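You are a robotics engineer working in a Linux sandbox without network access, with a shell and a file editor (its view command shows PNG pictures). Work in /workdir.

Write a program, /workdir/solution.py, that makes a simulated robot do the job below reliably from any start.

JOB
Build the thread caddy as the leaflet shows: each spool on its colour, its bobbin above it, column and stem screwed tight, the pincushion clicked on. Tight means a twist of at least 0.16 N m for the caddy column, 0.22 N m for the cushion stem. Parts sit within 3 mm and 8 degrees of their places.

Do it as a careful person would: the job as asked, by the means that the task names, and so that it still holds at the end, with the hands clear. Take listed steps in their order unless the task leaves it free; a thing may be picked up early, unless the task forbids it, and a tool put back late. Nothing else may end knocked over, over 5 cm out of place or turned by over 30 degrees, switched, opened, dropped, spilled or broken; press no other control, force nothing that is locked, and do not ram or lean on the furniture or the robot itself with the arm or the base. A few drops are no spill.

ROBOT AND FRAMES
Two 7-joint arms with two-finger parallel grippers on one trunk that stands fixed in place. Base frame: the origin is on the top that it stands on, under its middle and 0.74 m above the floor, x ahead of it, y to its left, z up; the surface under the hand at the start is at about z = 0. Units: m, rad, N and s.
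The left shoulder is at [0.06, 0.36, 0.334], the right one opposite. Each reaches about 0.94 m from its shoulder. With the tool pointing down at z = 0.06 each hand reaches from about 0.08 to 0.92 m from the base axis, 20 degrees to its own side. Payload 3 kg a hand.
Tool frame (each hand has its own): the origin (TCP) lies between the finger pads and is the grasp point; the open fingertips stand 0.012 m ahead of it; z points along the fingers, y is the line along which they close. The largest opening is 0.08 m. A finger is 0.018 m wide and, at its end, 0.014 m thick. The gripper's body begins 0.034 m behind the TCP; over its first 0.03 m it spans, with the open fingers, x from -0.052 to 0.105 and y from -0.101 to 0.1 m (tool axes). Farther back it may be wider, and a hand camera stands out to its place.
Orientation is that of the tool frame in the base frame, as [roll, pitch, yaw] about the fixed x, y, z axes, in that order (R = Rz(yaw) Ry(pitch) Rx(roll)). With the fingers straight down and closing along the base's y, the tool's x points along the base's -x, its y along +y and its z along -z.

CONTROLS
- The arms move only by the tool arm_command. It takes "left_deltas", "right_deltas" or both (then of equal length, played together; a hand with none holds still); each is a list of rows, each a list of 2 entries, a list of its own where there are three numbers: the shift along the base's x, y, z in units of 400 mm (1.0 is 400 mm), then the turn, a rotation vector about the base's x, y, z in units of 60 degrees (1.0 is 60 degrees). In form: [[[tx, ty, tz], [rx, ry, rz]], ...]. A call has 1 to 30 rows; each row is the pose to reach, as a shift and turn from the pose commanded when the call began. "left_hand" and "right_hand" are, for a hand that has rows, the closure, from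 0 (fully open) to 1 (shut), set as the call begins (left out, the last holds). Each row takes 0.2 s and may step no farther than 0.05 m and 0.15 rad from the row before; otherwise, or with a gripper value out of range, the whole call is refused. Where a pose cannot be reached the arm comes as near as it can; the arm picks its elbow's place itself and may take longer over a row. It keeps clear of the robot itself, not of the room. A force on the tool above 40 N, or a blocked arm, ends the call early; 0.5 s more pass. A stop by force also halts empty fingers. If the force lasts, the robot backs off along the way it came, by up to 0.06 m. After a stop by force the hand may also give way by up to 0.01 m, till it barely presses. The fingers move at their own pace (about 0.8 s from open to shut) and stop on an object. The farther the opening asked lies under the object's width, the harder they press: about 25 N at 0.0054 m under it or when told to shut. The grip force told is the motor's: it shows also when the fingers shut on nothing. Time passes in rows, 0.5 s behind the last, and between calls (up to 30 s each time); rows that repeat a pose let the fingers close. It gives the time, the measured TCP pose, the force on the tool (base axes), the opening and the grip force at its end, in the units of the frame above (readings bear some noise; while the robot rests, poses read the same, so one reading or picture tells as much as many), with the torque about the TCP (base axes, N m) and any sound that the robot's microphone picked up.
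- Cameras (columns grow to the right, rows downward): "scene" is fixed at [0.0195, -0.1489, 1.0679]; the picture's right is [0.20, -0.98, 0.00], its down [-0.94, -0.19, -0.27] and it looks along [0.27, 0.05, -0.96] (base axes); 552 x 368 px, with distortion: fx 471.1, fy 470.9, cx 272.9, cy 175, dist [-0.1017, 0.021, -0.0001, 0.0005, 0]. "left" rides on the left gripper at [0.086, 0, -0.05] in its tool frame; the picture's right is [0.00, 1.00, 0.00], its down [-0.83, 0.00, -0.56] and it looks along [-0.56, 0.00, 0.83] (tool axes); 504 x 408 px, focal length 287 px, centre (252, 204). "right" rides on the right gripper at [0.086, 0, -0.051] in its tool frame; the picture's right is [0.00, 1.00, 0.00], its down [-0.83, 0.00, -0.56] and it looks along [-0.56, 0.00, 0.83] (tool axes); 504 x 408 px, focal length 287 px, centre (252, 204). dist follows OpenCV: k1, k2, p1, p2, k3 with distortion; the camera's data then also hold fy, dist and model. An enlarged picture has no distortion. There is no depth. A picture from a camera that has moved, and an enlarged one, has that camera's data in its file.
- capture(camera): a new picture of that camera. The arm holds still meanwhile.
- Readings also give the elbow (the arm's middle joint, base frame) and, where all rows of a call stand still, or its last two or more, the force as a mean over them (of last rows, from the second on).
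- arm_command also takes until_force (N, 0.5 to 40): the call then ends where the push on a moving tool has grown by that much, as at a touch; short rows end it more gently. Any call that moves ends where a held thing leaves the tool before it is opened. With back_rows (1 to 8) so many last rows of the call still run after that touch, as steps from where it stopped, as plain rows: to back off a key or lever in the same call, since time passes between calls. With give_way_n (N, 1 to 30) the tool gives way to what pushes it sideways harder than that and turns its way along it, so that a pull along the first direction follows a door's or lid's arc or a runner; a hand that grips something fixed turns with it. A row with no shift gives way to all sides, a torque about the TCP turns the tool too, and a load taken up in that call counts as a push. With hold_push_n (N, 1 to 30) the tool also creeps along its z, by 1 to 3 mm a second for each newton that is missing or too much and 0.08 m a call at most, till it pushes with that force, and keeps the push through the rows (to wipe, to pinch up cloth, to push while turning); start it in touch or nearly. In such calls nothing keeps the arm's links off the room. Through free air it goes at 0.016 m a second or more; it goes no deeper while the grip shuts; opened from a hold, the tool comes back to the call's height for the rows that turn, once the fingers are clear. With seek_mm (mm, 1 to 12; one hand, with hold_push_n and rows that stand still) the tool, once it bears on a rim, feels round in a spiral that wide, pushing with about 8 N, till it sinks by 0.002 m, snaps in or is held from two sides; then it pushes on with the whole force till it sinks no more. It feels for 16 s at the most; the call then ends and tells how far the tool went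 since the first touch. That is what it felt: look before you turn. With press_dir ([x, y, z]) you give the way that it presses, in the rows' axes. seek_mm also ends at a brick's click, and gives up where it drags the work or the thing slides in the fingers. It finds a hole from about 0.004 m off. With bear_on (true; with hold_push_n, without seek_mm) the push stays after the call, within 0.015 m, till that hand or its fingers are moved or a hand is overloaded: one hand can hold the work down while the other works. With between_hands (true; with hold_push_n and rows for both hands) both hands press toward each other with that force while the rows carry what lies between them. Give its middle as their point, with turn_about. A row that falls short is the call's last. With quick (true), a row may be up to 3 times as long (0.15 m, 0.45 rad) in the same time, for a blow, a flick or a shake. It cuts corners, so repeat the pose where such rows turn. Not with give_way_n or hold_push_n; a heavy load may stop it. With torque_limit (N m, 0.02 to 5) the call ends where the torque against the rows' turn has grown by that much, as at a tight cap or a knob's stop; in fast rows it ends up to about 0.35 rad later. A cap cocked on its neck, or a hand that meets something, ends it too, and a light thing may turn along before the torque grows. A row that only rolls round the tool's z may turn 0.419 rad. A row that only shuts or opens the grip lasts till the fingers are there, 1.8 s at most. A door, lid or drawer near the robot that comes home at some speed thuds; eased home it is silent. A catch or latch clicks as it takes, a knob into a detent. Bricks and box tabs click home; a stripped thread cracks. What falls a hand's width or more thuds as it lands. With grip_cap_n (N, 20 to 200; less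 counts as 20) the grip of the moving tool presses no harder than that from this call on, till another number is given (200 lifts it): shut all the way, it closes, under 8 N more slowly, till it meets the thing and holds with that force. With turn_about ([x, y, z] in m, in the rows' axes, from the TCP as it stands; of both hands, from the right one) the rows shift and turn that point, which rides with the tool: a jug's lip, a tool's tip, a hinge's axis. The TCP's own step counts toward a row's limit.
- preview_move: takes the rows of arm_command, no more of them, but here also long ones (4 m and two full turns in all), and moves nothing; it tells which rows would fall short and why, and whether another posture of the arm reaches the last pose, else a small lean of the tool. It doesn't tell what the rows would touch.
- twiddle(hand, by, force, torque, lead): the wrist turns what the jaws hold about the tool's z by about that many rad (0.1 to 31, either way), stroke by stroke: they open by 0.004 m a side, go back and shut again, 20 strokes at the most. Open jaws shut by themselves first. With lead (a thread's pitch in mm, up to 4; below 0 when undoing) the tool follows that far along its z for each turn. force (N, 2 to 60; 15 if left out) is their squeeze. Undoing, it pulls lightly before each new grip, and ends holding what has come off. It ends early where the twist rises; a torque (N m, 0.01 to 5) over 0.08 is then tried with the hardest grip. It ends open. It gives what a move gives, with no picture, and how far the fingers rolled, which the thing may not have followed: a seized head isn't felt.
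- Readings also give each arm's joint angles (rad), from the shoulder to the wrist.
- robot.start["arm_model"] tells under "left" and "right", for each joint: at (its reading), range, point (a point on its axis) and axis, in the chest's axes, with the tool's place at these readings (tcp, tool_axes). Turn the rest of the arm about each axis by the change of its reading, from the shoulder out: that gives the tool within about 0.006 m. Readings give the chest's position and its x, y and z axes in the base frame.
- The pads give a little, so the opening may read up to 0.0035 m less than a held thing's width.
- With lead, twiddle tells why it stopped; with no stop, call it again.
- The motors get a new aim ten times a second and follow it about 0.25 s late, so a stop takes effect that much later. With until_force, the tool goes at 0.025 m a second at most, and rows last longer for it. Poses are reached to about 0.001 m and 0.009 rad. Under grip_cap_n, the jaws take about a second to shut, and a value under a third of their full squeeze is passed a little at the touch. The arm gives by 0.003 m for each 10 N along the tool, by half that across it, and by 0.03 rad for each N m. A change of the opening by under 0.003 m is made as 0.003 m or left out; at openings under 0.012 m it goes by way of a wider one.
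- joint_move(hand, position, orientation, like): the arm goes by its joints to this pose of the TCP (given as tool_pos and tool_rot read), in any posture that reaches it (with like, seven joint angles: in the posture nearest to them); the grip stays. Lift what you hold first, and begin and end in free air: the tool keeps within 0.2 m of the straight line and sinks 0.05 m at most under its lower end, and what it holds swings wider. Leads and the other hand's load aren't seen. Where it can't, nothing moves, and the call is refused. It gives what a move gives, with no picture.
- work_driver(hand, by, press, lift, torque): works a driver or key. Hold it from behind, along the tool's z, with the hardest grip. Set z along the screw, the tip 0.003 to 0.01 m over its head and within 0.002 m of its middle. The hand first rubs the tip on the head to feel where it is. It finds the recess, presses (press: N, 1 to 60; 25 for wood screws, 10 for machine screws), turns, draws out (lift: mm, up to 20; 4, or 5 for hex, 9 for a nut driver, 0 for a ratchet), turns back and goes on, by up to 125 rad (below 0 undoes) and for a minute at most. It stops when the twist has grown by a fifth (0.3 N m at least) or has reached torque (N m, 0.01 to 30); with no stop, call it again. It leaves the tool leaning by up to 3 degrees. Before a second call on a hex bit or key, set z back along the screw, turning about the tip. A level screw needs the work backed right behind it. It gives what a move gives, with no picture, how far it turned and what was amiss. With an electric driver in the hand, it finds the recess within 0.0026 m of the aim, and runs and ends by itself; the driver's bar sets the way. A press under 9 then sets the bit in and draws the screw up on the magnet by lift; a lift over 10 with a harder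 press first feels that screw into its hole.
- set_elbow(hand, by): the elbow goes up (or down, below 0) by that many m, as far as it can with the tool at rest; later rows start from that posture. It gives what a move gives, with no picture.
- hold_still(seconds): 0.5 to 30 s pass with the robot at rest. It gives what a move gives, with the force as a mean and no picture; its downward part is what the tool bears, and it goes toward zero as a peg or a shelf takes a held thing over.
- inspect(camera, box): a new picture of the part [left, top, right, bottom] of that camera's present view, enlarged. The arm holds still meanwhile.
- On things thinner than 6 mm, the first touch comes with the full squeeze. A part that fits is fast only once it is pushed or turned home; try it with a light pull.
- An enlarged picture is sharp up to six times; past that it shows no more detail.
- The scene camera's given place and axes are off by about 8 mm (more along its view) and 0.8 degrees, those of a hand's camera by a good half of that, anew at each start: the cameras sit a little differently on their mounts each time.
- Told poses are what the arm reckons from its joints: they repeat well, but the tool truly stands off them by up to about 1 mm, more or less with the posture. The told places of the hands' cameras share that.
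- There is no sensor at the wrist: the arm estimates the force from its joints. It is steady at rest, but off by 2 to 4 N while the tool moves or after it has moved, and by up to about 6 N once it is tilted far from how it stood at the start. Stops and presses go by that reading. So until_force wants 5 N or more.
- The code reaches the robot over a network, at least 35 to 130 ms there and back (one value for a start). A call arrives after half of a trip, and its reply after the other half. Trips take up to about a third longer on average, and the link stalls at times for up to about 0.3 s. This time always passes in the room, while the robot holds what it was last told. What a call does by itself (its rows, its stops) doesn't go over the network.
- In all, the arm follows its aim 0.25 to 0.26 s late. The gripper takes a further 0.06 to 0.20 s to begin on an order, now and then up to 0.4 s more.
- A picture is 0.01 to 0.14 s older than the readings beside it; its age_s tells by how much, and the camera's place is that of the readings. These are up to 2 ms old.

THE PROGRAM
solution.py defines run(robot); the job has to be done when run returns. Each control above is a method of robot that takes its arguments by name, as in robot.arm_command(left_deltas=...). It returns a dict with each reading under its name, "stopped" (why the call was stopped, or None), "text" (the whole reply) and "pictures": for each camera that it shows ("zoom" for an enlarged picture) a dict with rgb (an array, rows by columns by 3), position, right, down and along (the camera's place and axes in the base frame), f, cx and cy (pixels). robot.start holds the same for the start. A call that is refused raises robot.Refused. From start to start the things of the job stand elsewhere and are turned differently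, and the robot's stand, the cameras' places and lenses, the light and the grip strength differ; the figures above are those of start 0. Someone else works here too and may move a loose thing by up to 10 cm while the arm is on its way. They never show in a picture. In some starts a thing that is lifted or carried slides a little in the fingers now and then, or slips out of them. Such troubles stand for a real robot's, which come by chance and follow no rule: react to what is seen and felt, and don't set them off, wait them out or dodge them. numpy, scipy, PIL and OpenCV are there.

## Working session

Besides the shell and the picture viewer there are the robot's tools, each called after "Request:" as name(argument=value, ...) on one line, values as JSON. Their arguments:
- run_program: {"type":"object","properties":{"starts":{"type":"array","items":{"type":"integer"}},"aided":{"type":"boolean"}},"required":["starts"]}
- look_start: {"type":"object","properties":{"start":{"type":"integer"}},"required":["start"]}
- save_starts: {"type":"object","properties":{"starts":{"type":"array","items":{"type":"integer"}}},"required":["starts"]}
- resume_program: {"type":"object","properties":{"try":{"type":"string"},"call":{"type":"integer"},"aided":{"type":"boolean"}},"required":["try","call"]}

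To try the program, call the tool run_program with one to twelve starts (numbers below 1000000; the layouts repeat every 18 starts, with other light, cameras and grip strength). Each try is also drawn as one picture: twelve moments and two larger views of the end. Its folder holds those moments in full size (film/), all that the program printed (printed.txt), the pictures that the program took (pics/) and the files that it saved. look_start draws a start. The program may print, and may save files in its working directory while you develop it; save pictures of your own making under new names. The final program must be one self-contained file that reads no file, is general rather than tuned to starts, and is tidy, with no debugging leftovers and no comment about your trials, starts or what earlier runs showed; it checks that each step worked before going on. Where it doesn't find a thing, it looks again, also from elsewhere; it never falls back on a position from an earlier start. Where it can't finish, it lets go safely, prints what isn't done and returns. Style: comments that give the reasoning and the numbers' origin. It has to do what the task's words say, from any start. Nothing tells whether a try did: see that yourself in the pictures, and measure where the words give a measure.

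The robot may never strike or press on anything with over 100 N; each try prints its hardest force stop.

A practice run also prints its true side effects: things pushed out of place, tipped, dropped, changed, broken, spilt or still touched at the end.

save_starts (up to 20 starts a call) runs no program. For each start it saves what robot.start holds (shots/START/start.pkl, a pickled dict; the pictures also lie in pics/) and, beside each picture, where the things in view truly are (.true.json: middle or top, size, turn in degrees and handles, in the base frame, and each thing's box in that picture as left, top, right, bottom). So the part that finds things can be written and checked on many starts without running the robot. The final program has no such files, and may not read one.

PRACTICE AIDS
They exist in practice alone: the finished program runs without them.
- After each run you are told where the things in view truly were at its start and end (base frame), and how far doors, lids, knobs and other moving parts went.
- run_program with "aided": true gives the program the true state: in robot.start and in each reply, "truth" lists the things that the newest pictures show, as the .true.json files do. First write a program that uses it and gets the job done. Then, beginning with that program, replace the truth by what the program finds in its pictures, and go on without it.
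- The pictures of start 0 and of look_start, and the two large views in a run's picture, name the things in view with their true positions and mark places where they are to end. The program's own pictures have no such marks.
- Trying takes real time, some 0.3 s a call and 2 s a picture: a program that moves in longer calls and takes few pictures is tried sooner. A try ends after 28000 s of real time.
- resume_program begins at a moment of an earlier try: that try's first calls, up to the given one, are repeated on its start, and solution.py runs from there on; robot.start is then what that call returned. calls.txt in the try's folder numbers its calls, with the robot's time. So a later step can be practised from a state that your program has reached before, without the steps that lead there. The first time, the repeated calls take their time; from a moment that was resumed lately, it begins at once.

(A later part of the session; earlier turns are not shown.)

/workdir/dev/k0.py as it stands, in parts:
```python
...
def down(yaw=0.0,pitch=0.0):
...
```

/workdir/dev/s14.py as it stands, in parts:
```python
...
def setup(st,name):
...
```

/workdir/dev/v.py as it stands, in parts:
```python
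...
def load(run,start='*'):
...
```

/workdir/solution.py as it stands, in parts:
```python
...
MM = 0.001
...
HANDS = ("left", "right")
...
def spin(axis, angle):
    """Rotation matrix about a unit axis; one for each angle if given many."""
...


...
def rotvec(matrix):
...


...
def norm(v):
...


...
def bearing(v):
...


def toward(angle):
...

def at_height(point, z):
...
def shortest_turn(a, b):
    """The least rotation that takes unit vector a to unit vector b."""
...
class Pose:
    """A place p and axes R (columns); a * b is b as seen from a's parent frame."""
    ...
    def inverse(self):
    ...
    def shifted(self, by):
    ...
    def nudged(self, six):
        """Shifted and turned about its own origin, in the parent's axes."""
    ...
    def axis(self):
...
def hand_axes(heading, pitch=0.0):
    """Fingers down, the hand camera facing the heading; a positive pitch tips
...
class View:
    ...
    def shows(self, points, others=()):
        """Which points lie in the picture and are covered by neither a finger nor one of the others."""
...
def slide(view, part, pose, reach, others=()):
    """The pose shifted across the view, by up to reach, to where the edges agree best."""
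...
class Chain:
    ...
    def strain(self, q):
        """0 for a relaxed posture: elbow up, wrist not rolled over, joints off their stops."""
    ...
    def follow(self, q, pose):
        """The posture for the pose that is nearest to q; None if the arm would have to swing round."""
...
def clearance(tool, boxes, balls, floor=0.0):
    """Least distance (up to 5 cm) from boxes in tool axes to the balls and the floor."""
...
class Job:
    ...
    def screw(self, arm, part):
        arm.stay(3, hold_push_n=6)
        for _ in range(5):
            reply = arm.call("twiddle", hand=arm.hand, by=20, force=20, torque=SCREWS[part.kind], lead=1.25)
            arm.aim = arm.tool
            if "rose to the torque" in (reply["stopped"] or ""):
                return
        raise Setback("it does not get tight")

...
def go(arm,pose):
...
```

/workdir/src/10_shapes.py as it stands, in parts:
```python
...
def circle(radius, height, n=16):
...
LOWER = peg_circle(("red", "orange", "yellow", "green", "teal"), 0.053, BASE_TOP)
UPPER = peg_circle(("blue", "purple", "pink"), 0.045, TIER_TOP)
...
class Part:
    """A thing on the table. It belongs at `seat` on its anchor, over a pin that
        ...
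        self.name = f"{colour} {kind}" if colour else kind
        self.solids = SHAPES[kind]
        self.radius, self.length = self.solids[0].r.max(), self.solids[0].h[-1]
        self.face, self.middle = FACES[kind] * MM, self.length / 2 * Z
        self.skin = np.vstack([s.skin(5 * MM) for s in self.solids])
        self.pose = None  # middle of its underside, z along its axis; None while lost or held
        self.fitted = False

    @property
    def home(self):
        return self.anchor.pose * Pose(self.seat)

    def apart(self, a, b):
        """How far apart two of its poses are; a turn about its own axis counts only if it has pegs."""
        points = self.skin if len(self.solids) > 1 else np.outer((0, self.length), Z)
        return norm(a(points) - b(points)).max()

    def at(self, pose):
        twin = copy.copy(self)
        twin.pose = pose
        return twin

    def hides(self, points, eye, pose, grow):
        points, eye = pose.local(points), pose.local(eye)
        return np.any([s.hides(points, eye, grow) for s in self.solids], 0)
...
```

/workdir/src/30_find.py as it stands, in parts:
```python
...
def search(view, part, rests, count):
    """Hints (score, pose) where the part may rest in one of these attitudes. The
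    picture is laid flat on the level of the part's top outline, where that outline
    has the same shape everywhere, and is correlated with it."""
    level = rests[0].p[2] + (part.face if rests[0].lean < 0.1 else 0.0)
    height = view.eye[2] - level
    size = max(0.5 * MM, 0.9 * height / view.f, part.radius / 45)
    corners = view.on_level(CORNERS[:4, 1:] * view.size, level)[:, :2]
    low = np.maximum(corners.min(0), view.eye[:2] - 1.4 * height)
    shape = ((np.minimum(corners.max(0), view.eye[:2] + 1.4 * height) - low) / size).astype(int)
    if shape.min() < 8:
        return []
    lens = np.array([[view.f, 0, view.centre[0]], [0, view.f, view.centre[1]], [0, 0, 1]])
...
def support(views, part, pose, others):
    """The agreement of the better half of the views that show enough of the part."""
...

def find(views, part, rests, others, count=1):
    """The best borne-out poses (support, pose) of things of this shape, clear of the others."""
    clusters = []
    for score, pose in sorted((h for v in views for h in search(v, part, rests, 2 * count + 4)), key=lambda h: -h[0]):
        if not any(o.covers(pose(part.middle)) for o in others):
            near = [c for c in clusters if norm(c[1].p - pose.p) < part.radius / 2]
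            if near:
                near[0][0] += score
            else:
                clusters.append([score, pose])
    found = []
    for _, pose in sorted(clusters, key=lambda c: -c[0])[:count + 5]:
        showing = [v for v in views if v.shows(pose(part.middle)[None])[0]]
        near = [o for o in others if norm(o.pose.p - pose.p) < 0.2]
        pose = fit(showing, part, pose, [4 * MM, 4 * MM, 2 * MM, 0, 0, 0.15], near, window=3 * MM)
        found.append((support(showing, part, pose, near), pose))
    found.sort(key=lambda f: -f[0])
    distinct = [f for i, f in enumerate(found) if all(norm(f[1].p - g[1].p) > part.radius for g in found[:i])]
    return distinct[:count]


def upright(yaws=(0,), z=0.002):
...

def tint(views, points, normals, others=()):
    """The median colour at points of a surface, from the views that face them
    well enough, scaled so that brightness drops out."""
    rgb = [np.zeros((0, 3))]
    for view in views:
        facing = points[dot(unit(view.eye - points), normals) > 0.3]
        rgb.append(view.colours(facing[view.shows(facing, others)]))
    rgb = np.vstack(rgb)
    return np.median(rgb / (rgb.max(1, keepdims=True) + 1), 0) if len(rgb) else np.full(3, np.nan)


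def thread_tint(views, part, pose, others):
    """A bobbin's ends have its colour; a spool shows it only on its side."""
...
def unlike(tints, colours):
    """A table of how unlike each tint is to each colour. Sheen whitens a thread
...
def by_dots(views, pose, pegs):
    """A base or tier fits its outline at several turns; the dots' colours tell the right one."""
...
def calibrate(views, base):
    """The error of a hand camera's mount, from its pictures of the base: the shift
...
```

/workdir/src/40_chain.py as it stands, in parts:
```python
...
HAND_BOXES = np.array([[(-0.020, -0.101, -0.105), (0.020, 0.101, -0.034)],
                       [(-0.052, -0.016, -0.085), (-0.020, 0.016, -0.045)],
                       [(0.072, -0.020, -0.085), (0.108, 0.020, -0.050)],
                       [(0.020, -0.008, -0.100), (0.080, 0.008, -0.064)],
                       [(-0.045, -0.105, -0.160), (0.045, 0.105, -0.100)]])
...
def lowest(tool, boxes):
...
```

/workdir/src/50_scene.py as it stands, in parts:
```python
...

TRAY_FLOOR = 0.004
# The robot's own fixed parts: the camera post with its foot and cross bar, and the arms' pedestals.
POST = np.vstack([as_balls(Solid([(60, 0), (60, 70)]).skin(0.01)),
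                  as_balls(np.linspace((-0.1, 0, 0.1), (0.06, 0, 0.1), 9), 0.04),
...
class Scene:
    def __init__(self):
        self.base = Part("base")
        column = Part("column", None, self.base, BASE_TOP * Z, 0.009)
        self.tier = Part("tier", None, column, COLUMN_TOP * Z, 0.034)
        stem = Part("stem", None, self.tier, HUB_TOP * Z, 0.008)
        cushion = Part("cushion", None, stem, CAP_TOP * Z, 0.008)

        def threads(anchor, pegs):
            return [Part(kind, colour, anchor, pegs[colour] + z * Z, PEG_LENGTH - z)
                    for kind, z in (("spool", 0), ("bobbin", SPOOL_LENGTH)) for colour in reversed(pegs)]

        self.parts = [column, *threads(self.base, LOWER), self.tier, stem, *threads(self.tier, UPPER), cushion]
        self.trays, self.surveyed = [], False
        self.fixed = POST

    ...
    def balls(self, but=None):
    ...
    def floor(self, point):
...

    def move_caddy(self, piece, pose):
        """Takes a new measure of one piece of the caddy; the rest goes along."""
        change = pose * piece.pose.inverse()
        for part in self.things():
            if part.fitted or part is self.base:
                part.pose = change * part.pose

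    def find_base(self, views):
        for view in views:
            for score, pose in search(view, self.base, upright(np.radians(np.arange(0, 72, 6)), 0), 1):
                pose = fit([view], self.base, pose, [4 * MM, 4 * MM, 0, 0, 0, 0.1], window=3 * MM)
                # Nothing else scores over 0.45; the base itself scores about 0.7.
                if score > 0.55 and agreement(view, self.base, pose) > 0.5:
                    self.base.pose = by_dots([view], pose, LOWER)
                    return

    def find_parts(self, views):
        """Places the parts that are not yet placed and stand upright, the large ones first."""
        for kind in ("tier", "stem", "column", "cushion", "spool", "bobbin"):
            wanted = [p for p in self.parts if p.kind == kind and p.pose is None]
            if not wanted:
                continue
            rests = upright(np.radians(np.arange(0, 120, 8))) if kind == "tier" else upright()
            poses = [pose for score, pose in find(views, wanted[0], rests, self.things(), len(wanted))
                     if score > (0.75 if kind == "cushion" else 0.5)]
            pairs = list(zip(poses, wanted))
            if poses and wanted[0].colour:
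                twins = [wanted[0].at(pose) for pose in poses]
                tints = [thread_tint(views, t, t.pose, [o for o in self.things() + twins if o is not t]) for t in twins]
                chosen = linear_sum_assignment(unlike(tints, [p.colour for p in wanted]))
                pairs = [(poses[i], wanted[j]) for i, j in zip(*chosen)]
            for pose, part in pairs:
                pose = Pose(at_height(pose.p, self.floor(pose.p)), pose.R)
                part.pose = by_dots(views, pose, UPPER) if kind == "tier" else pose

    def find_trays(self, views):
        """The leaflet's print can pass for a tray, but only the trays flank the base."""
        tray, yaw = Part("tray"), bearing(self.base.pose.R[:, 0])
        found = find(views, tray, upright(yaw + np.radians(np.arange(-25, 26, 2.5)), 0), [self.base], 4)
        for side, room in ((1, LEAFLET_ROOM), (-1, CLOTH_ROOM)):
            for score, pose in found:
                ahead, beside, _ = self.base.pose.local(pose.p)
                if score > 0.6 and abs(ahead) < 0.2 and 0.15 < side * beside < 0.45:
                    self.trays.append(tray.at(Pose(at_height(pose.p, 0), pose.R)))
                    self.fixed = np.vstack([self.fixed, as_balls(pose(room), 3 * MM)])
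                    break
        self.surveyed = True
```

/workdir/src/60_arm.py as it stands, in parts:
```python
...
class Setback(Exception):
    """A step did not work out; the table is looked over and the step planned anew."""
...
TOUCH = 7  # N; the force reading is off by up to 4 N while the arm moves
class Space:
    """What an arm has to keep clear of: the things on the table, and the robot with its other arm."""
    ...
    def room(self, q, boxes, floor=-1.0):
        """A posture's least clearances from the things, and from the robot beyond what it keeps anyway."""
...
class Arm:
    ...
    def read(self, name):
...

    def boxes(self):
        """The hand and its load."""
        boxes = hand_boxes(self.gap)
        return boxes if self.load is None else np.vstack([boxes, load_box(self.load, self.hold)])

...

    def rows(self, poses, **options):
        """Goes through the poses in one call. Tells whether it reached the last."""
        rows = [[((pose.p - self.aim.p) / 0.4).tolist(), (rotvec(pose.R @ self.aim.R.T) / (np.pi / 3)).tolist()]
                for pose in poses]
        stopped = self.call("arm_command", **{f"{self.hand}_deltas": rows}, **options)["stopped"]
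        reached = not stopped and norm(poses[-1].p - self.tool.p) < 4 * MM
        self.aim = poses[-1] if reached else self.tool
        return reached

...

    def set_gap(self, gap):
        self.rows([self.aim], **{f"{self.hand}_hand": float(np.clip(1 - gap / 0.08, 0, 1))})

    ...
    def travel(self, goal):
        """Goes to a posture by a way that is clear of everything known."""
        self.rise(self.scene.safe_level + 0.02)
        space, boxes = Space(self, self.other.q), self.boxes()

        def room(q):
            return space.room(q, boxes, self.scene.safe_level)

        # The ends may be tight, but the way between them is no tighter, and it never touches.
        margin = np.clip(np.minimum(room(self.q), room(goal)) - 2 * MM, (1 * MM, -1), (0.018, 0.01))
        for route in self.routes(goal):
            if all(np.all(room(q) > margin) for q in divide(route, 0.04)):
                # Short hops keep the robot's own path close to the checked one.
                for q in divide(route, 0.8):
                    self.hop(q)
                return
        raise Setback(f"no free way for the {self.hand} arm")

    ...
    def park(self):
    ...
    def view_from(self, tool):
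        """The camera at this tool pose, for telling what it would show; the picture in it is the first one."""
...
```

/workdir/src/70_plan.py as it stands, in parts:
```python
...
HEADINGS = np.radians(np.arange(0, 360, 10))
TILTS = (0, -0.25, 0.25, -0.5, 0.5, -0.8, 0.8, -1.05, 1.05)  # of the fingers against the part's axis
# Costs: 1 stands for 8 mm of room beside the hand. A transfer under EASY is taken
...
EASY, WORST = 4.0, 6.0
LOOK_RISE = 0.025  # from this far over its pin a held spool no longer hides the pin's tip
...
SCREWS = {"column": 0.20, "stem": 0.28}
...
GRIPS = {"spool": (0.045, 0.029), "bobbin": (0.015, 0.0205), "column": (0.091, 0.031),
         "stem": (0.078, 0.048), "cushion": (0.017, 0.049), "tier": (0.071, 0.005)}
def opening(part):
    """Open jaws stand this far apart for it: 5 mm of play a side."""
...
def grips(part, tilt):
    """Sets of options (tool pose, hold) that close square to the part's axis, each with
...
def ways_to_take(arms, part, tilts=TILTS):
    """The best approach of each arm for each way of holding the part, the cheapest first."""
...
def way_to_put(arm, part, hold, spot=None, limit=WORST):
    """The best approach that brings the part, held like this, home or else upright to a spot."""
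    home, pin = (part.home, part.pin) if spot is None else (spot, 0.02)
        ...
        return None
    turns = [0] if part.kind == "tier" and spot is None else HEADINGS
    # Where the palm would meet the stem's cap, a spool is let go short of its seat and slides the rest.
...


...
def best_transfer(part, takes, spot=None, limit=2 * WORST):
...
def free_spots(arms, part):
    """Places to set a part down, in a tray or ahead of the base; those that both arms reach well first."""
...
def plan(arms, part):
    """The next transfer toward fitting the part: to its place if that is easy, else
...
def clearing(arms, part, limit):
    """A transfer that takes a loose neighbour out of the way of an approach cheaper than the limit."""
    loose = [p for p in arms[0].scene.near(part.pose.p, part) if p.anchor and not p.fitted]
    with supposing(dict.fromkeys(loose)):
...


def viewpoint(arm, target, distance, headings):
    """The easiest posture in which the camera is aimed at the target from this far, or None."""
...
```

```bash
cd /workdir && grep -A22 "====  tier" runs/012_start3/log.txt | grep -E "hand': 1.0" ; python3 - <<'EOF'
p='src/60_arm.py'; s=open(p).read()
a=s.index('    def rows(self'); b=s.index('    def set_gap')
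s=s[:a]+'''    def deltas(self, poses):
        return {f"{self.hand}_deltas": [[((pose.p - self.aim.p) / 0.4).tolist(),
                                         (rotvec(pose.R @ self.aim.R.T) / (np.pi / 3)).tolist()] for pose in poses]}

    def rows(self, poses, **options):
        """Goes through the poses in one call. Tells whether it reached the last."""
        stopped = self.call("arm_command", **self.deltas(poses), **options)["stopped"]
        reached = not stopped and norm(poses[-1].p - self.tool.p) < 4 * MM
        self.aim = poses[-1] if reached else self.tool
        return reached

    def line(self, pose, step):
        way = np.r_[pose.p - self.aim.p, rotvec(pose.R @ self.aim.R.T)]
        n = int(np.clip(np.ceil(max(norm(way[:3]) / step, norm(way[3:]) / 0.08)), 1, 30))
        return [self.aim.nudged(k / n * way) for k in range(1, n + 1)]

    def check_way(self, pose):
        """An arm that can't follow its rows strays from them, which it must not do among the parts."""
        if "fall short" in self.call("preview_move", **self.deltas(self.line(pose, 0.02)))["text"]:
            raise Setback(f"the {self.hand} arm would fall short")

    def move(self, pose):
        if not self.rows(self.line(pose, 0.025)):
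            raise Setback(f"the {self.hand} hand did not get through")

    def settle(self, pose):
        """A move ends within a millimetre; the joints' friction decides where. Another try may do better."""
        for _ in range(4):
            self.move(pose)
            if norm((pose.p - self.tool.p)[:2]) < 0.5 * MM:
                break
            self.aim = Pose(0.5 * (self.aim.p + self.tool.p), self.aim.R)

    def feel(self, pose, step=0.005):
        """Goes down toward the pose until it touches something, and gives the height that is
        left. A stop counts as a touch only if a second try gets no farther."""
        for _ in range(4):
            before = self.tool.p[2]
            if self.rows(self.line(pose, step), until_force=TOUCH):
                break
            self.aim = Pose(at_height(pose.p, self.tool.p[2]), pose.R)
            if before - self.tool.p[2] < 1.5 * MM:
                break
        return self.tool.p[2] - pose.p[2]

    def press(self, force):
        """Pushes straight down for 2 s, and gives the reply."""
        reply = self.call("arm_command", **self.deltas([self.aim] * 10), hold_push_n=force, press_dir=[0, 0, -1])
        self.aim = Pose(at_height(self.aim.p, self.tool.p[2]), self.aim.R)
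        return reply

    def rise(self):
        """Straight up, until the hand and its load are clear of everything or the arm is at its end."""
        boxes, things = self.boxes(), self.scene.balls()
        poses = [self.aim.shifted(rise * Z) for rise in np.arange(0, 0.25, 0.01)]
        free = next((p for p in poses if clearance(p, boxes, things, self.scene.safe_level) > 0.015), poses[-1])
        if free is not poses[0]:
            self.rows(self.line(free, 0.025))

'''+s[b:]
s=s.replace("self.rise(self.scene.safe_level + 0.02)","self.rise()")
s=s.replace('''    def boxes(self):''','''    @property
    def carried(self):
        """The load where it is now, as a list of one or none."""
        return [self.load.at(self.tool * self.hold)] if self.load else []

    def boxes(self):''')
open(p,'w').write(s)

p='src/70_plan.py'; s=open(p).read()
s=s.replace("TILTS = (0, -0.25, 0.25, -0.5, 0.5, -0.8, 0.8, -1.05, 1.05)","TILTS = (0, -0.25, 0.25, -0.5, 0.5, -0.7, 0.7, -0.86, 0.86, -1.06, 1.06)")
open(p,'w').write(s)

p='src/10_shapes.py'; s=open(p).read()
s=s.replace('''    def apart(self, a, b):''','''    @property
    def keyed(self):
        """Whether a turn about its own axis shows: it has pegs."""
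        return len(self.solids) > 1

    def rests_on(self, piece):
        return self is piece or (self.anchor is not None and self.anchor.rests_on(piece))

    def apart(self, a, b):''')
s=s.replace('''        """How far apart two of its poses are; a turn about its own axis counts only if it has pegs."""
        points = self.skin if len(self.solids) > 1 else''','''        """How far apart two of its poses are."""
        points = self.skin if self.keyed else''')
open(p,'w').write(s)

p='src/30_find.py'; s=open(p).read()
s=s.replace('''def tint(views''','''def fallen(part):
    """The ways in which it can lie after a fall: on its side, or the cushion on its dome."""
    if part.kind == "cushion":
        return [Pose((0.002 + part.length) * Z, spin(X, np.pi))]
    # It lies on its two widest rings, so the stem's cap lifts its axis by 8 degrees.
    slope, yaws = (0.14 if part.kind == "stem" else 0.0), np.radians(np.arange(0, 180 if part.colour else 360, 10))
    poses = [Pose(0 * Z, spin(Z, yaw) @ spin(Y, np.pi / 2 - slope)) for yaw in yaws]
    return [resting(part, pose.shifted(-pose(part.middle)), 0.002) for pose in poses]


def resting(part, pose, level):
    return pose.shifted((level - pose(part.skin)[:, 2].min()) * Z)


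def tint(views''')
s=s.replace("level = rests[0].p[2] + (part.face if rests[0].lean < 0.1 else 0.0)","level = rests[0](part.face * Z if abs(rests[0].axis[2]) > 0.9 else part.middle)[2]")
s=s.replace("near = [c for c in clusters if norm(c[1].p - pose.p) < part.radius / 2]","near = [c for c in clusters if part.apart(c[1], pose) < part.radius / 2 or norm(c[1].p - pose.p) < part.radius / 2 and part.keyed]")
s=s.replace("near = [c for c in clusters if part.apart(c[1], pose) < part.radius / 2 or norm(c[1].p - pose.p) < part.radius / 2 and part.keyed]","near = [c for c in clusters if norm(c[1](part.middle) - pose(part.middle)) < part.radius / 2]")
s=s.replace('''        showing = [v for v in views if v.shows(pose(part.middle)[None])[0]]
        near = [o for o in others if norm(o.pose.p - pose.p) < 0.2]
        pose = fit(showing, part, pose, [4 * MM, 4 * MM, 2 * MM, 0, 0, 0.15], near, window=3 * MM)
        found.append((support(showing, part, pose, near), pose))
    found.sort(key=lambda f: -f[0])
    distinct = [f for i, f in enumerate(found) if all(norm(f[1].p - g[1].p) > part.radius for g in found[:i])]
    return distinct[:count]
''','''        found.append(confirm(views, part, pose, others))
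    found.sort(key=lambda f: -f[0])
    middles = [pose(part.middle) for _, pose in found]
    return [f for i, f in enumerate(found) if all(norm(middles[i] - m) > part.radius for m in middles[:i])][:count]
''')
s=s.replace('''def find(views, part''','''def confirm(views, part, pose, others):
    """Refines a rough pose in all the views that show it; gives its support and the pose."""
    showing = [v for v in views if v.shows(pose(part.middle)[None])[0]]
    near = [o for o in others if norm(o.pose.p - pose.p) < 0.2]
    pose = fit(showing, part, pose, [4 * MM, 4 * MM, 2 * MM, 0, 0, 0.15], near, window=3 * MM)
    return support(showing, part, pose, near), pose


def find(views, part''')
open(p,'w').write(s)

p='src/50_scene.py'; s=open(p).read()
a=s.index('    def move_caddy'); b=s.index('    def find_trays')
s=s[:a]+'''    def move_caddy(self, piece, pose):
        """Takes a new measure of one piece of the caddy. All of it shifts along; what rests on the piece turns too."""
        change, shift = pose * piece.pose.inverse(), pose.p - piece.pose.p
        for part in self.things():
            if part.fitted:
                part.pose = change * part.pose if part.rests_on(piece) else part.pose.shifted(shift)

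    def find_base(self, views):
        """Finds the base anew. Spools hide its dots; then it is taken to have turned the least."""
        base, rests = self.base, upright(np.radians(np.arange(0, 72, 6)), 0)
        for score, pose in find(views, base, rests, []):
            # Before the cameras are calibrated, the views agree only roughly.
            if score > 0.45:
                pose = Pose(at_height(pose.p, 0), pose.R)
                if any(p.fitted for p in self.parts if p.colour):
                    pose = min((pose * Pose(0 * Z, spin(Z, k * 2 * np.pi / 5)) for k in range(5)),
                               key=lambda p: base.apart(p, base.pose))
                else:
                    pose = by_dots(views, pose, LOWER)
                base.pose = base.pose or pose
                self.move_caddy(base, pose)
                return True
        return False

    def check(self, views):
        """Measures the base and the loose parts again, and forgets the places of those that are gone."""
        score, pose = confirm(views, self.base, self.base.pose, self.things(self.base))
        if score > FOUND:
            self.move_caddy(self.base, Pose(at_height(pose.p, 0), pose.R))
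        elif not self.find_base(views):
            raise Setback("the base is not to be seen")
        for part in self.things():
            if not part.fitted:
                score, pose = confirm(views, part, part.pose, self.things(part))
                part.pose = Pose(at_height(pose.p, part.pose.p[2]), pose.R) if score > FOUND else None

    def find_parts(self, views, parts, standing):
        """Looks for these parts, standing or else fallen; the large ones first."""
        for kind in ("tier", "stem", "column", "cushion", "spool", "bobbin"):
            wanted = [p for p in parts if p.kind == kind and p.pose is None]
            if not wanted or (kind == "tier" and not standing):
                continue
            rests = upright(np.radians(np.arange(0, 120, 8)) if kind == "tier" else (0,)) if standing else fallen(wanted[0])
            # The cushion's plain round outline needs more support: a few other things have one like it.
            poses = [pose for score, pose in find(views, wanted[0], rests, self.things(), len(wanted))
                     if score > (0.75 if kind == "cushion" else FOUND)]
            pairs = list(zip(poses, wanted))
            if poses and wanted[0].colour:
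                twins = [wanted[0].at(pose) for pose in poses]
                tints = [thread_tint(views, t, t.pose, [o for o in self.things() + twins if o is not t]) for t in twins]
                chosen = linear_sum_assignment(unlike(tints, [p.colour for p in wanted]))
                pairs = [(poses[i], wanted[j]) for i, j in zip(*chosen)]
            for pose, part in pairs:
                pose = resting(part, pose, self.floor(pose(part.middle)))
                part.pose = by_dots(views, pose, UPPER) if kind == "tier" else pose

'''+s[b:]
s=s.replace('''        self.base = Part("base")
''','''        self.base = Part("base")
        self.base.fitted = True
''')
s=s.replace("TRAY_FLOOR = 0.004\n","TRAY_FLOOR = 0.004\nFOUND = 0.5  # support; a part that is there has 0.6 to 0.9, a chance likeness up to 0.4\n")
open(p,'w').write(s)
p='src/70_plan.py'; s=open(p).read()
s=s.replace("if p.anchor and not p.fitted]","if not p.fitted]").replace('if part.kind == "tier" and spot is None else HEADINGS','if part.keyed and spot is None else HEADINGS')
open(p,'w').write(s)
EOF
sed -n '/def find_base/,/return False/p' src/50_scene.py >/dev/null
cat > src/75_look.py <<'EOF'
# ---------------------------------------------------------------- close looks

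def locate(arm, part):
    """Measures a loose part from where the hand stands."""
    view = arm.look(part.pose(part.middle + 1.2 * (part.skin - part.middle)))
    others = arm.scene.near(part.pose.p, part)
    turning = 0.1 if part.keyed or abs(part.pose.axis[2]) < 0.9 else 0
    pose = slide(view, part, part.pose, 0.010, others)
    pose = fit([view], part, pose, [0.01, 0.01, 0.5 * MM, 0, 0, turning], others, part.pose)
    if agreement(view, part, pose, others) < 0.45:
        raise Setback(f"the {part.name} is not where it was")
    part.pose = pose


def check_grip(arm):
    if arm.gap < 0.4 * GRIPS[arm.load.kind][1]:
        part, arm.load = arm.load, None
        raise Setback(f"the {part.name} is not in the fingers")


def measure_hold(arm):
    """How the load sits in the fingers. It can have slid or swung between the pads."""
    check_grip(arm)
    part, tool, expected = arm.load, arm.tool, arm.tool * arm.hold
    view = arm.look(np.vstack([expected(part.skin), tool(circle(0.02, 0.01))]))
    spread = [3 * MM, 3 * MM if part.keyed else MM, 3 * MM, 0.005, 0.1, 0.1 if part.keyed else 0.005]
    options = []
    for swing in (0, -0.1, 0.1, -0.22, 0.22, -0.36, 0.36, -0.55, 0.55, -0.75, 0.75):
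        guess = slide(view, part, tool * Pose(0 * Z, spin(Y, swing)) * arm.hold, 0.010)
        pose = fit([view], part, guess, spread, prior=expected, axes=tool.R)
        options.append((agreement(view, part, pose), pose))
    score, pose = max(options, key=lambda o: o[0])
    if score < 0.4:
        raise Setback(f"the {part.name} is not seen in the fingers")
    arm.hold = tool.inverse() * pose
    return score


def upright_at(arm, place):
    """The tool pose in which the load stands at the place; only a keyed part takes its turn too."""
    now = arm.tool * arm.hold
    return Pose(place.p, place.R if arm.load.keyed else shortest_turn(now.axis, Z) @ now.R) * arm.hold.inverse()


def lookout(arm):
    """A tool pose over the load's pin, or as little beside it as need be to see the pin past the load."""
    part, scene = arm.load, arm.scene
    over = upright_at(arm, part.home).shifted((part.pin + LOOK_RISE) * Z)
    tip, others, space = part.home(circle(5 * MM, part.pin, 8)), scene.near(part.home.p, part.anchor), Space(arm)
    shifts = [r * toward(a) + h * Z for r in np.arange(0, 0.11, 0.02) for a in HEADINGS[::3] for h in (0, 0.025, 0.05)]
    for pose in (over.shifted(shift) for shift in sorted(shifts, key=norm)):
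        if arm.view_from(pose).shows(tip, [*others, part.at(pose * arm.hold)]).all():
            q = arm.chain.follow(arm.q, pose)
            if q is not None and np.all(space.room(q, arm.boxes()) > (6 * MM, 0)):
                return pose
    return over


def measure_anchor(arm, part):
    """Measures the piece of the caddy that the part goes on, round the part's pin."""
    anchor = part.anchor
    view = arm.look(part.home(np.vstack([circle(0.035, h) for h in (part.pin - 0.04, part.pin + 0.005)])))
    others = arm.scene.near(anchor.pose.p, anchor) + arm.carried
    pose = slide(view, anchor, anchor.pose, 0.006, others)
    pose = fit([view], anchor, pose, [3 * MM, 3 * MM, 0.7 * MM, 0, 0, 0.03 * anchor.keyed], others, anchor.pose)
    score = agreement(view, anchor, pose, others)
    if score < 0.45:
        raise Setback(f"the {anchor.name} is not where it was")
    arm.scene.move_caddy(anchor, pose)
    return score


def check_seat(arm, part):
    """Looks whether the part has come to sit on its place; if so, it counts as fitted."""
    home, others = part.home, arm.scene.near(part.home.p, part)
    view = arm.look(home(part.middle + 1.4 * (part.skin - part.middle)))
    pose = slide(view, part, part.pose, 0.006, others)
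    pose = fit([view], part, pose, [0.6 * MM, 0.6 * MM, 5 * MM, 0, 0, 0.1 * part.keyed], others, part.pose)
    score = agreement(view, part, pose, others)
    if score < 0.45 or norm(pose.p - home.p) > 3 * MM:
        part.pose = pose
        raise Setback(f"the {part.name} does not sit on its place")
    part.pose, part.fitted = Pose(home.p, pose.R), True
    return score, pose.p - home.p


EOF
cat > src/80_job.py <<'EOF'
# ---------------------------------------------------------------- handling

# Where a part misses its pin, it is tried this far to each side: bore and chamfer forgive 1.7 mm.
PECKS = [0 * Z, 0 * Z, *(1.5 * MM * toward(a) for a in np.radians([0, 180, 90, 270]))]


@contextmanager
def attempt(way):
    """An approach that ends in a setback is shunned from then on."""
    way.arm.shunned.append(way.tool)
    yield way.arm
    way.arm.shunned.pop()


def withdraw(way):
    arm = way.arm
    arm.move(Pose(at_height(arm.aim.p, max(arm.aim.p[2], arm.chain.pose(way.above).p[2])), arm.aim.R))


def take(part, way):
    way.arm.other.park()
    with attempt(way) as arm:
        part.pose = planned = way.tool * way.hold
        arm.set_gap(opening(part))
        arm.travel(way.above)
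        locate(arm, part)
        if part.apart(part.pose, planned) > 6 * MM:
            raise Setback(f"the {part.name} has been moved")
        arm.check_way(part.pose * way.hold.inverse())
        # A second look from just above it is sharper, and shows whether it is still there.
        near = (part.pose(part.skin)[:, 2].max() + 0.025 - way.tool.p[2]) * Z
        arm.move((part.pose * way.hold.inverse()).shifted(near))
        locate(arm, part)
        tool = part.pose * way.hold.inverse()
        arm.settle(tool.shifted(near - 0.008 * Z))
        if arm.feel(tool) > 2.5 * MM:
            raise Setback(f"the fingers met something beside the {part.name}")
        arm.set_gap(0)
        arm.load, arm.hold, part.pose = part, arm.tool.inverse() * part.pose, None
        check_grip(arm)
        withdraw(way)


def let_go(arm, place):
    part = arm.load
    arm.set_gap(opening(part))
    arm.load, part.pose = None, place


def destination(arm, spot, wanted):
    """Where the load goes (None for its place) and by which approach. If it can't
    get where it was meant to go as it is held now, it is set down for a new grip."""
    first = [spot] if spot or arm.load is wanted else []
    for spot in itertools.chain(first, free_spots([arm, arm.other], arm.load)[:25]):
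        if way := way_to_put(arm, arm.load, arm.hold, spot, 2 * WORST):
            return spot, way
    raise Setback(f"there is no way to put the {arm.load.name} anywhere")


def deliver(arm, spot, wanted):
    """Carries the load over its destination, planning anew if it slides on the way, and puts it there."""
    part = arm.load
    arm.other.park()
    measure_hold(arm)
    for _ in range(4):
        spot, way = destination(arm, spot, wanted)
        with attempt(way):
            arm.travel(way.above)
            measure_hold(arm)
            if part.apart(arm.hold, way.hold) < 2.5 * MM:
                return set_down(way, spot) if spot else put_on(way)
    raise Setback(f"the {part.name} keeps sliding in the fingers")


def set_down(way, spot):
    arm = way.arm
    spot = Pose(spot.p, (way.tool * way.hold).R)
    tool = upright_at(arm, spot)
    arm.check_way(tool)
    arm.move(tool.shifted(0.03 * Z))
    if arm.feel(tool.shifted(-0.5 * MM * Z), 3 * MM) > 4 * MM:
        raise Setback(f"the spot for the {arm.load.name} is not free")
    let_go(arm, spot)
    withdraw(way)


def find_pin(way):
    """Brings the load onto the tip of its pin, and gives the tool pose that would seat it."""
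    arm, part = way.arm, way.arm.load
    for peck in PECKS:
        pose = lookout(arm)
        arm.check_way(pose)
        arm.move(pose)
        measure_hold(arm)
        if part.apart(arm.hold, way.hold) > 4 * MM:
            raise Setback(f"the {part.name} has slid in the fingers")
        measure_anchor(arm, part)
        tool = upright_at(arm, part.home).shifted(peck)
        arm.move(Pose(at_height(tool.p, arm.aim.p[2]), tool.R))
        arm.check_way(tool.shifted(way.drop * Z))
        arm.settle(tool.shifted((part.pin + 3 * MM) * Z))
        # On the tip it stops within 2.5 mm, by the give of arm and pads; a thread starts 4 mm down.
        if arm.feel(tool.shifted((part.pin - 6 * MM) * Z), 1.5 * MM) < 3.3 * MM:
            return tool
        arm.move(tool.shifted((part.pin + LOOK_RISE) * Z))
    raise Setback(f"the {part.name} does not find its pin")


def put_on(way):
    arm, part = way.arm, way.arm.load
    tool = find_pin(way)
    if part.kind in SCREWS:
        screw(arm)
    elif part.kind == "cushion":
        click(arm)
    else:
        # Should it bind on the way, it slides the rest once it is let go.
        arm.feel(tool.shifted(way.drop * Z))
    let_go(arm, part.home)
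    arm.move(arm.aim.shifted(0.03 * Z))
    check_seat(arm, part)
    withdraw(way)


def screw(arm):
    """Both threads are M8, with a pitch of 1.25 mm, and take about four turns."""
    part = arm.load
    arm.press(6)
    for _ in range(5):
        reply = arm.call("twiddle", hand=arm.hand, by=20, force=20, torque=SCREWS[part.kind], lead=1.25)
        arm.aim = arm.tool
        if "rose to the torque" in (reply["stopped"] or ""):
            return
    raise Setback(f"the {part.name} does not get tight")


def click(arm):
    for force in (10, 17, 24, 30):
        if "click" in arm.press(force)["text"]:
            return
    raise Setback("the cushion does not click on")


# ---------------------------------------------------------------- the job

# Places of the TCP, heading and pitch from which the cameras see the whole table
# from two sides, well above the leaflet.
STATIONS = {"left": (((0.40, 0.45, 0.36), 0, -0.45), ((0.40, 0.12, 0.36), 0, -0.45),
                     ((0.42, 0.00, 0.37), np.pi, -0.15), ((0.42, 0.40, 0.37), np.pi, -0.15)),
            "right": (((0.40, -0.30, 0.36), 0, -0.45), ((0.40, 0.00, 0.36), 0, -0.45),
                      ((0.42, 0.20, 0.37), np.pi, -0.15), ((0.42, -0.25, 0.37), np.pi, -0.15))}


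class Job:
    def __init__(self, robot):
        readings = dict(robot.start)
        self.scene = Scene()
        self.arms = left, right = [Arm(robot, hand, readings, self.scene) for hand in HANDS]
        left.other, right.other = right, left

    @property
    def holder(self):
        return next((arm for arm in self.arms if arm.load), None)

    @property
    def missing(self):
        return [p for p in self.scene.parts if p.pose is None and all(arm.load is not p for arm in self.arms)]

    def overview(self, arm):
        arm.other.park()
        views = []
        for place, heading, pitch in STATIONS[arm.hand]:
            postures = arm.chain.postures(Pose(place, hand_axes(heading, pitch)))
            arm.travel(postures[arm.chain.strain(postures).argmin()])
            views.append(arm.look())
        return views

    def survey(self):
        """The first look at the table, which also calibrates the hands' cameras on the base."""
        scene, base = self.scene, self.scene.base
        for arm in self.arms:
            arm.rise()
        views = {arm: self.overview(arm) for arm in self.arms}
        everything = sum(views.values(), [])
        if not any(scene.find_base([view]) for view in everything):
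            raise Setback("the base is not to be seen")
        for arm in self.arms:
            arm.mount, base.pose = calibrate(views[arm], base)
        scene.find_trays(everything)
        # Near views from four sides tell a shift of the camera from a turn of it.
        for arm in reversed(self.arms):
            arm.other.park()
            for heading in np.radians([180, 90, 0, -90]):
                q = viewpoint(arm, base.pose.p + 0.04 * Z, 0.24, heading + np.radians([0, -30, 30]))
                if q is not None:
                    arm.travel(q)
                    views[arm].append(arm.look(base.pose(base.skin)))
            arm.mount, base.pose = calibrate(views[arm], base)
        self.search(everything)

    def search(self, views):
        """Finds the missing parts in these views, or else from more places, near the base first."""
        scene = self.scene
        targets = [np.array([x, y, 0]) for x in (0.1, 0.3, 0.5) for y in np.arange(-0.6, 0.61, 0.2)]
        targets.sort(key=lambda target: norm(target - scene.base.pose.p))
        for start in range(0, len(targets) + 1, 7):
            for standing in (True, False):
                scene.find_parts(views, self.missing, standing)
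            if not self.missing:
                return
            for arm, side in zip(self.arms, (1, -1)):
                for target in targets[start:start + 7]:
                    if side * (target[1] - 0.01) > 0 and (q := viewpoint(arm, target, 0.3, HEADINGS[::4])) is not None:
                        arm.other.park()
                        arm.travel(q)
                        views.append(arm.look())

    def recover(self):
        """After a setback nothing is taken for granted: not the grip, nor any loose thing's place."""
        for arm in self.arms:
            arm.call("hold_still", seconds=1.0)
            if arm.load and arm.gap < 0.4 * GRIPS[arm.load.kind][1]:
                arm.load = None
            arm.rise()
        views = sum((self.overview(arm) for arm in self.arms), [])
        self.scene.check(views)
        self.search(views)

    def advance(self, part):
        """One transfer toward fitting the part."""
        if self.holder:
            return deliver(self.holder, None, part)
        if part.pose is None:
            raise Setback(f"the {part.name} is not to be found")
        transfer = plan(self.arms, part)
        if transfer is None:
            raise Setback(f"no grip reaches the {part.name}")
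        take(transfer.part, transfer.take)
        deliver(transfer.take.arm, transfer.spot, part)

    def fit(self, part):
        """Tells whether the part got to its place. A hard one takes up to five transfers; the rest are spare."""
        troubled = False
        for _ in range(12):
            try:
                if not self.scene.surveyed:
                    self.survey()
                elif troubled:
                    self.recover()
                troubled = False
                self.advance(part)
            except Setback as setback:
                print(f"{part.name}: {setback}")
                troubled = True
            if part.fitted:
                return True
        return False

    def finish(self):
        """Sets down whatever is still held, and takes the hands out of the way."""
        for arm in self.arms:
            try:
                if arm.load:
                    deliver(arm, None, None)
                arm.park()
            except Setback as setback:
                print(f"{arm.hand} arm: {setback}")


def run(robot):
    job = Job(robot)
    for part in job.scene.parts:
        if not job.fit(part):
            break
    job.finish()
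    undone = [part.name for part in job.scene.parts if not part.fitted]
    print("Not done: " + ", ".join(undone) if undone else "The caddy is built.")
EOF
cat > dev/trace.py <<'EOF'


# ======== dev tracing
import pickle,time,functools,traceback
np.set_printoptions(precision=2,suppress=True,linewidth=200)
LOG=open('log.txt','w'); NSHOT=[0]; NCALL=[0]
def log(*a): print(*a,file=LOG,flush=True)
def P(p): return f"[{p.p[0]*1000:.1f} {p.p[1]*1000:.1f} {p.p[2]*1000:.1f} | ax {np.degrees(p.R[0,2]):.1f} {np.degrees(p.R[1,2]):.1f} | yaw {np.degrees(bearing(p.R[:,0])):.1f}]" if p else 'None'
def H(p): return f"[{p.p[0]*1000:.2f} {p.p[1]*1000:.2f} {p.p[2]*1000:.2f} | sw {np.degrees(np.arctan2(p.R[0,2],-p.R[2,2])):.1f} side {np.degrees(np.arcsin(p.R[1,2])):.1f}]"
_call=Arm.call
def call(self,control,**a):
    NCALL[0]+=1
    try: r=_call(self,control,**a)
    except Exception as e: log('  REFUSED',NCALL[0],control,e); raise
    if control=='preview_move':
        if 'short' in r['text']: log('  PREVIEW',r['text'])
    elif control not in('capture','inspect'):
        o={k:v for k,v in a.items() if not k.endswith('deltas') and k not in('hand','position','orientation','like','press_dir')}
        dq=np.abs(self.q-a['like']).max() if 'like' in a else 0
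        log(f"  c{NCALL[0]} t{r.get('time',0):.0f} {self.hand[0]} {control[:5]} {o or ''} -> {self.tool.p*1000} gap {self.gap*1000:.1f} F{self.read('ft_force')} g{self.read('grasp_force'):.0f}",f'dq {dq:.2f}' if dq>.15 else '',(r['stopped'] or '')[:150])
        rest=' '.join(l for l in r['text'].split('\n') if not l.startswith(('left_','right_','chest','time','left joints','right joints','stopped')))
        if rest.strip(): log('     TEXT',rest[:300])
    return r
Arm.call=call
_look=Arm.look
def look(self,points=None):
    v=_look(self,points)
    pic=dict(rgb=v.rgb,f=v.f,cx=v.centre[0]+.5,cy=v.centre[1]+.5,position=v.told.p,right=v.told.R[:,0],down=v.told.R[:,1],along=v.told.R[:,2])
    sc=self.scene
    pic.update(cam=self.hand,tag='full' if points is None else 'zoom',read={k:x for k,x in self.readings.items() if k.startswith(('left_','right_'))},mount=self.mount,truth=self.readings.get('truth'),
       scene={p.name:(p.pose.p,p.pose.R,p.fitted) for p in sc.things()},load=self.load and (self.load.name,self.hold.p,self.hold.R))
    pickle.dump(pic,open('shot%03d.pkl'%NSHOT[0],'wb')); log(f'  shot {NSHOT[0]} f {v.f:.0f}'); v.n=NSHOT[0]; NSHOT[0]+=1
    return v
Arm.look=look
def dump_state(job,name='state.pkl'):
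    sc=job.scene
    pickle.dump(dict(mounts=[a.mount for a in job.arms],parts={p.name:(p.pose.p,p.pose.R,p.fitted) for p in sc.things()},trays=[(t.pose.p,t.pose.R) for t in sc.trays],fixed=sc.fixed),open(name,'wb'))
def part_named(job,n): return next(p for p in job.scene.parts if p.name==n)
def wrapped(f,name,after,before=None):
    def g(*a,**k):
        if before: before(*a,**k)
        t=time.process_time()
        try: r=f(*a,**k)
        except Setback as e:
            if not getattr(e,'seen',0): log('  SETBACK in',name,':',e); e.seen=1
            raise
        g.dt=time.process_time()-t
        try: after and after(r,*a,**k)
        except Exception as e: log('trace error',name,repr(e))
        return r
    return g
def traced(cls,name,after=None,before=None):
    if cls is None: globals()[name]=wrapped(globals()[name],name,after,before)
    else: setattr(cls,name,wrapped(getattr(cls,name),name,after,before))
def desc(w): 
    return f"{w.arm.hand[0]} {w.cost:.2f} hd {np.degrees(bearing(-w.tool.R[:,0])):4.0f} p {np.arcsin(-w.tool.R[2,0]):.2f} d{w.drop*1000:.0f}"
LAST=[0]
_agreement=agreement
def agreement(*a,**k): LAST[0]=_agreement(*a,**k); return LAST[0]
traced(None,'locate',lambda r,arm,part: log(f'  LOCATE {LAST[0]:.2f}',part.name,P(part.pose)))
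traced(None,'measure_hold',lambda r,arm: log(f'  HOLD {r or 0:.2f}',H(arm.hold)))
traced(None,'measure_anchor',lambda r,arm,part: log(f'  ANCHOR {LAST[0]:.2f}',P(part.anchor.pose)))
traced(None,'check_seat',lambda r,arm,part: log(f'  SEAT {LAST[0]:.2f}',r and r[1]*1000,P(part.pose)))
traced(None,'plan',lambda r,arms,part: log('  PLAN',part.name,r and (r.part.name,desc(r.take),desc(r.put),P(r.spot)),f'{plan.dt:.1f}s'))
traced(None,'destination',lambda r,*a: log('  DEST',P(r[0]),desc(r[1])))
traced(None,'lookout',lambda r,arm: log('  LOOKOUT',(r.p-upright_at(arm,arm.load.home).p-arm.load.pin*Z)*1000))
traced(Arm,'feel',lambda r,*a: log(f'  FEEL left {r*1000:.1f}'))
traced(Job,'fit',None,lambda job,part: log('==== ',part.name))
traced(Job,'advance')
def _stock(r,job):
    for p in job.scene.things():
        if not p.fitted or p.keyed: log('    ',p.name,P(p.pose))
    log('  MISSING',[p.name for p in job.missing])
traced(Job,'survey',lambda r,job: (dump_state(job),log('MOUNTS',[a.mount*1000 for a in job.arms]),_stock(r,job)))
traced(Job,'recover',_stock,lambda job: log('  RECOVER'))
EOF
cat > dev/mk.sh <<'EOF'
#!/bin/bash
cat /workdir/src/[0-8]*.py "$@" > /workdir/solution.py
EOF
cd dev; export OMP_NUM_THREADS=1; timeout 200 python3 s12.py 0; cat s6.py | cut -c1-200
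```

```text
  c294 t577 l arm_c {'left_hand': 1.0} -> [ 379.4 -257.9   74.6] gap 4.6 F[-0.3 -0.5 -0.2] g40   
START 0 [ 0.26 -0.13 -0.  ] 2 12743
yellow bobbin [ 0.1  -0.47] FAIL 7.3s
red bobbin    [0.18 0.1 ] |  r 1.44 hd -160 p 0.00 d0 > r 0.66 hd   40 p 0.00 d0 to [ 0.42 -0.2 ] |  l 0.65 hd   40 p 0.00 d0 > l 0.61 hd  155 p 0.00 d0 6.8s
total 45s
from s5 import *
def part_tint(views,part,pose,others):
    if part.kind=='spool':
        out=[]
        for v in views:
            d=pose.local(v.eye); a=bearing(d)+np.linspace(-.8,.8,5)
            pts=np.array([0.0142*toward(x)+h*Z for x in a for h in (.012,.02,.028,.036)])
            if norm(d[:2])/abs(d[2])>0.2: out.append(tint([v],pose(pts),others))
        return np.nanmedian(out,0) if out else np.full(3,np.nan)
    return tint(views,pose(circle(6.7*MM,.012)),others)
def detect(V,B):
    known=[B]; res=[]
    for kind,n in (('tier',1),('stem',1),('column',1),('cushion',1),('spool',8),('bobbin',8)):
        P=Part(kind); rests=upright(np.radians(np.arange(0,120,8))) if kind=='tier' else upright()
        f=find(V,P,rests,known,n+1)
        for k,(s,p) in enumerate(f):
            Q=Part(kind); Q.pose=by_dots(V,p,UPPER) if kind=='tier' else p; Q.s=s; Q.extra=k>=n
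            res.append(Q)
            if k<n: known.append(Q)
    for Q in known:
        if Q.kind in('spool','bobbin'): Q.tint=part_tint(V,Q,Q.pose,[o for o in known if o is not Q])
    return known,res
if __name__=='__main__':
  for st in map(int,sys.argv[1:]):
    S,V,B,out=prep(st); T=truth(st,S); t=time.time()
    known,res=detect(V,B)
    line=f'{st} {time.time()-t:.0f}s '
    for Q in res:
        d=[norm(np.array(x['centre'][:2])-Q.pose.p[:2]) for x in T if Q.kind in x['name']]
        e=min(d+[1]); line+=f"{'|' if Q.extra else ''}{Q.kind[:2]} {Q.s:.2f}"+(f"/{e*1000:.1f}" if e<.02 else '/?')+f"/z{Q.pose.p[2]*1000:.0f} "*(not Q.extra)+' '
    print(line)
    pickle.dump([(Q.kind,Q.pose.p,Q.pose.R,getattr(Q,'tint',None)) for Q in known],open(f'/workdir/tmp/det{st}.pkl','wb'))
```

```bash
cd /workdir/dev && cat > s17.py <<'EOF'
from s14 import *
sc,arms,part=setup(0,'yellow bobbin'); arm=arms[1]; space=Space(arm,but=part); chain=arm.chain
takes=ways_to_take(arms,part)
for t in takes: print(desc(t),t.above)
for spot in free_spots(arms,part)[:6]:
    T=best_transfer(part,takes,spot); print(spot.p,T and (desc(T.take),desc(T.put)))
for c,options in grips(part,-.86):
  for tool,hold in options[28:31]:
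    print(c,np.degrees(bearing(-tool.R[:,0])),lowest(tool,HAND_BOXES),clearance(tool,HAND_BOXES,space.robot))
    Q=chain.postures(tool); Q=Q[np.argsort(chain.strain(Q))[:32:8]]
    for q in Q:
        ab=chain.follow(q,tool.shifted(.11*Z))
        print('   ',q,round(chain.strain(q),1),space.room(q,HAND_BOXES)*1000,None if ab is None else (space.room(ab,HAND_BOXES)*1000,round(chain.strain(ab),1)))
EOF
OMP_NUM_THREADS=1 timeout 300 python3 s17.py
```

```text
[ 0.36 -0.07  0.  ] None
[0.33 0.07 0.  ] None
[ 0.42 -0.2   0.  ] None
[ 0.37 -0.16  0.  ] None
[ 0.38 -0.21  0.  ] None
[ 0.47 -0.2   0.  ] None
0 -80.00000000000003 0.007601705480854034 0.020159611478447914
    [ 0.54  1.43 -1.07  2.8   1.34  1.84 -0.89] 1.1 [15.7   2.14] (array([40.  ,  3.56]), np.float64(2.4))
    [ 0.11  0.77 -0.96  2.85  0.99  1.19 -0.66] 1.2 [15.69  2.14] (array([40.  ,  3.56]), np.float64(3.3))
    [-0.3   0.48 -0.73  2.9   0.68  0.92 -0.43] 1.4 [15.68  2.14] None
    [-2.46  0.56  0.81  2.9  -0.66  0.91  0.55] 1.5 [15.67  2.17] None
0 -69.99999999999999 0.007601705480854034 0.02200811728835106
    [ 0.64  1.44 -1.06  2.8   1.32  1.8  -0.94] 1.1 [15.79  3.99] (array([40.  ,  5.51]), np.float64(2.4))
    [ 0.24  0.81 -0.97  2.85  0.98  1.18 -0.71] 1.2 [15.79  3.99] (array([40.  ,  5.52]), np.float64(3.3))
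    [ 0.01  0.61 -0.86  2.88  0.79  1.   -0.57] 1.3 [15.78  3.99] None
    [-2.31  0.52  0.78  2.9  -0.67  0.92  0.49] 1.4 [15.76  4.02] None
0 -59.99999999999999 0.007601705480854034 0.02066185511648655
    [ 0.7   1.34 -1.05  2.81  1.26  1.65 -0.97] 1.1 [15.7   2.65] (array([40.  ,  4.19]), np.float64(2.6))
    [ 0.41  0.9  -0.99  2.85  1.01  1.21 -0.8 ] 1.2 [15.7   2.65] (array([40.  ,  4.19]), np.float64(3.3))
    [-2.35  0.61  0.86  2.88 -0.83  1.03  0.55] 1.3 [15.67  2.67] None
    [-2.14  0.49  0.74  2.9  -0.68  0.92  0.44] 1.4 [15.67  2.67] None
0.8 -80.00000000000003 0.010101705480854033 0.020437659695744514
    [ 0.54  1.42 -1.08  2.81  1.33  1.84 -0.89] 1.1 [18.2   2.43] (array([40.  ,  3.43]), np.float64(2.4))
    [ 0.13  0.77 -0.98  2.86  0.99  1.2  -0.66] 1.3 [18.19  2.42] (array([40.  ,  3.43]), np.float64(3.3))
    [-0.27  0.47 -0.75  2.9   0.68  0.93 -0.43] 1.5 [18.18  2.42] None
    [-2.48  0.56  0.83  2.9  -0.66  0.91  0.55] 1.6 [18.16  2.45] None
0.8 -69.99999999999999 0.010101705480854033 0.022263092920184135
    [ 0.65  1.44 -1.07  2.8   1.31  1.8  -0.94] 1.1 [18.28  4.25] (array([40. ,  5.4]), np.float64(2.4))
    [ 0.25  0.81 -0.98  2.86  0.98  1.19 -0.71] 1.3 [18.27  4.25] (array([40. ,  5.4]), np.float64(3.3))
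    [ 0.04  0.6  -0.88  2.88  0.79  1.01 -0.57] 1.4 [18.27  4.25] None
    [-0.16  0.49 -0.77  2.9   0.63  0.91 -0.45] 1.5 [18.27  4.25] None
0.8 -59.99999999999999 0.010101705480854033 0.020933229476213455
    [ 0.7   1.34 -1.05  2.82  1.26  1.66 -0.97] 1.1 [18.2   2.92] (array([40.  ,  4.06]), np.float64(2.6))
    [-2.56  0.78  0.98  2.86 -0.99  1.19  0.67] 1.3 [18.17  2.94] None
    [-2.37  0.61  0.88  2.88 -0.83  1.04  0.55] 1.4 [18.17  2.94] None
    [ 0.13  0.61 -0.87  2.89  0.74  0.97 -0.6 ] 1.5 [18.19  2.92] None
2 -80.00000000000003 0.012101705480854034 0.020874103531241417
    [ 0.54  1.42 -1.09  2.81  1.33  1.84 -0.89] 1.1 [20.2   2.86] (array([40.  ,  3.52]), np.float64(2.4))
    [ 0.14  0.77 -0.99  2.86  0.99  1.21 -0.66] 1.3 [20.19  2.86] (array([40.  ,  3.54]), np.float64(3.3))
    [-0.25  0.47 -0.77  2.9   0.68  0.94 -0.43] 1.5 [20.18  2.86] None
    [-0.55  0.36 -0.56  2.92  0.49  0.85 -0.28] 1.6 [20.18  2.86] None
2 -69.99999999999999 0.012101705480854034 0.02266441471874714
    [ 0.65  1.43 -1.08  2.81  1.31  1.8  -0.94] 1.1 [20.27  4.65] (array([40.  ,  3.95]), np.float64(2.4))
    [ 0.27  0.81 -1.    2.86  0.98  1.2  -0.71] 1.3 [20.27  4.65] (array([40.  ,  4.01]), np.float64(3.3))
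    [-2.49  0.61  0.9   2.89 -0.78  1.01  0.58] 1.4 [20.24  4.67] None
    [-0.14  0.48 -0.78  2.91  0.63  0.92 -0.45] 1.5 [20.26  4.65] None
2 -59.99999999999999 0.012101705480854034 0.021359557285904884
    [ 0.76  1.45 -1.06  2.81  1.3   1.77 -1.  ] 1.1 [20.2   3.35] (array([40.  ,  4.16]), np.float64(2.5))
    [-2.57  0.78  0.99  2.86 -0.98  1.2   0.67] 1.3 [20.16  3.36] None
    [-2.39  0.6   0.9   2.88 -0.83  1.04  0.55] 1.4 [20.17  3.37] None
    [ 0.15  0.61 -0.89  2.9   0.74  0.97 -0.6 ] 1.5 [20.19  3.35] None
```

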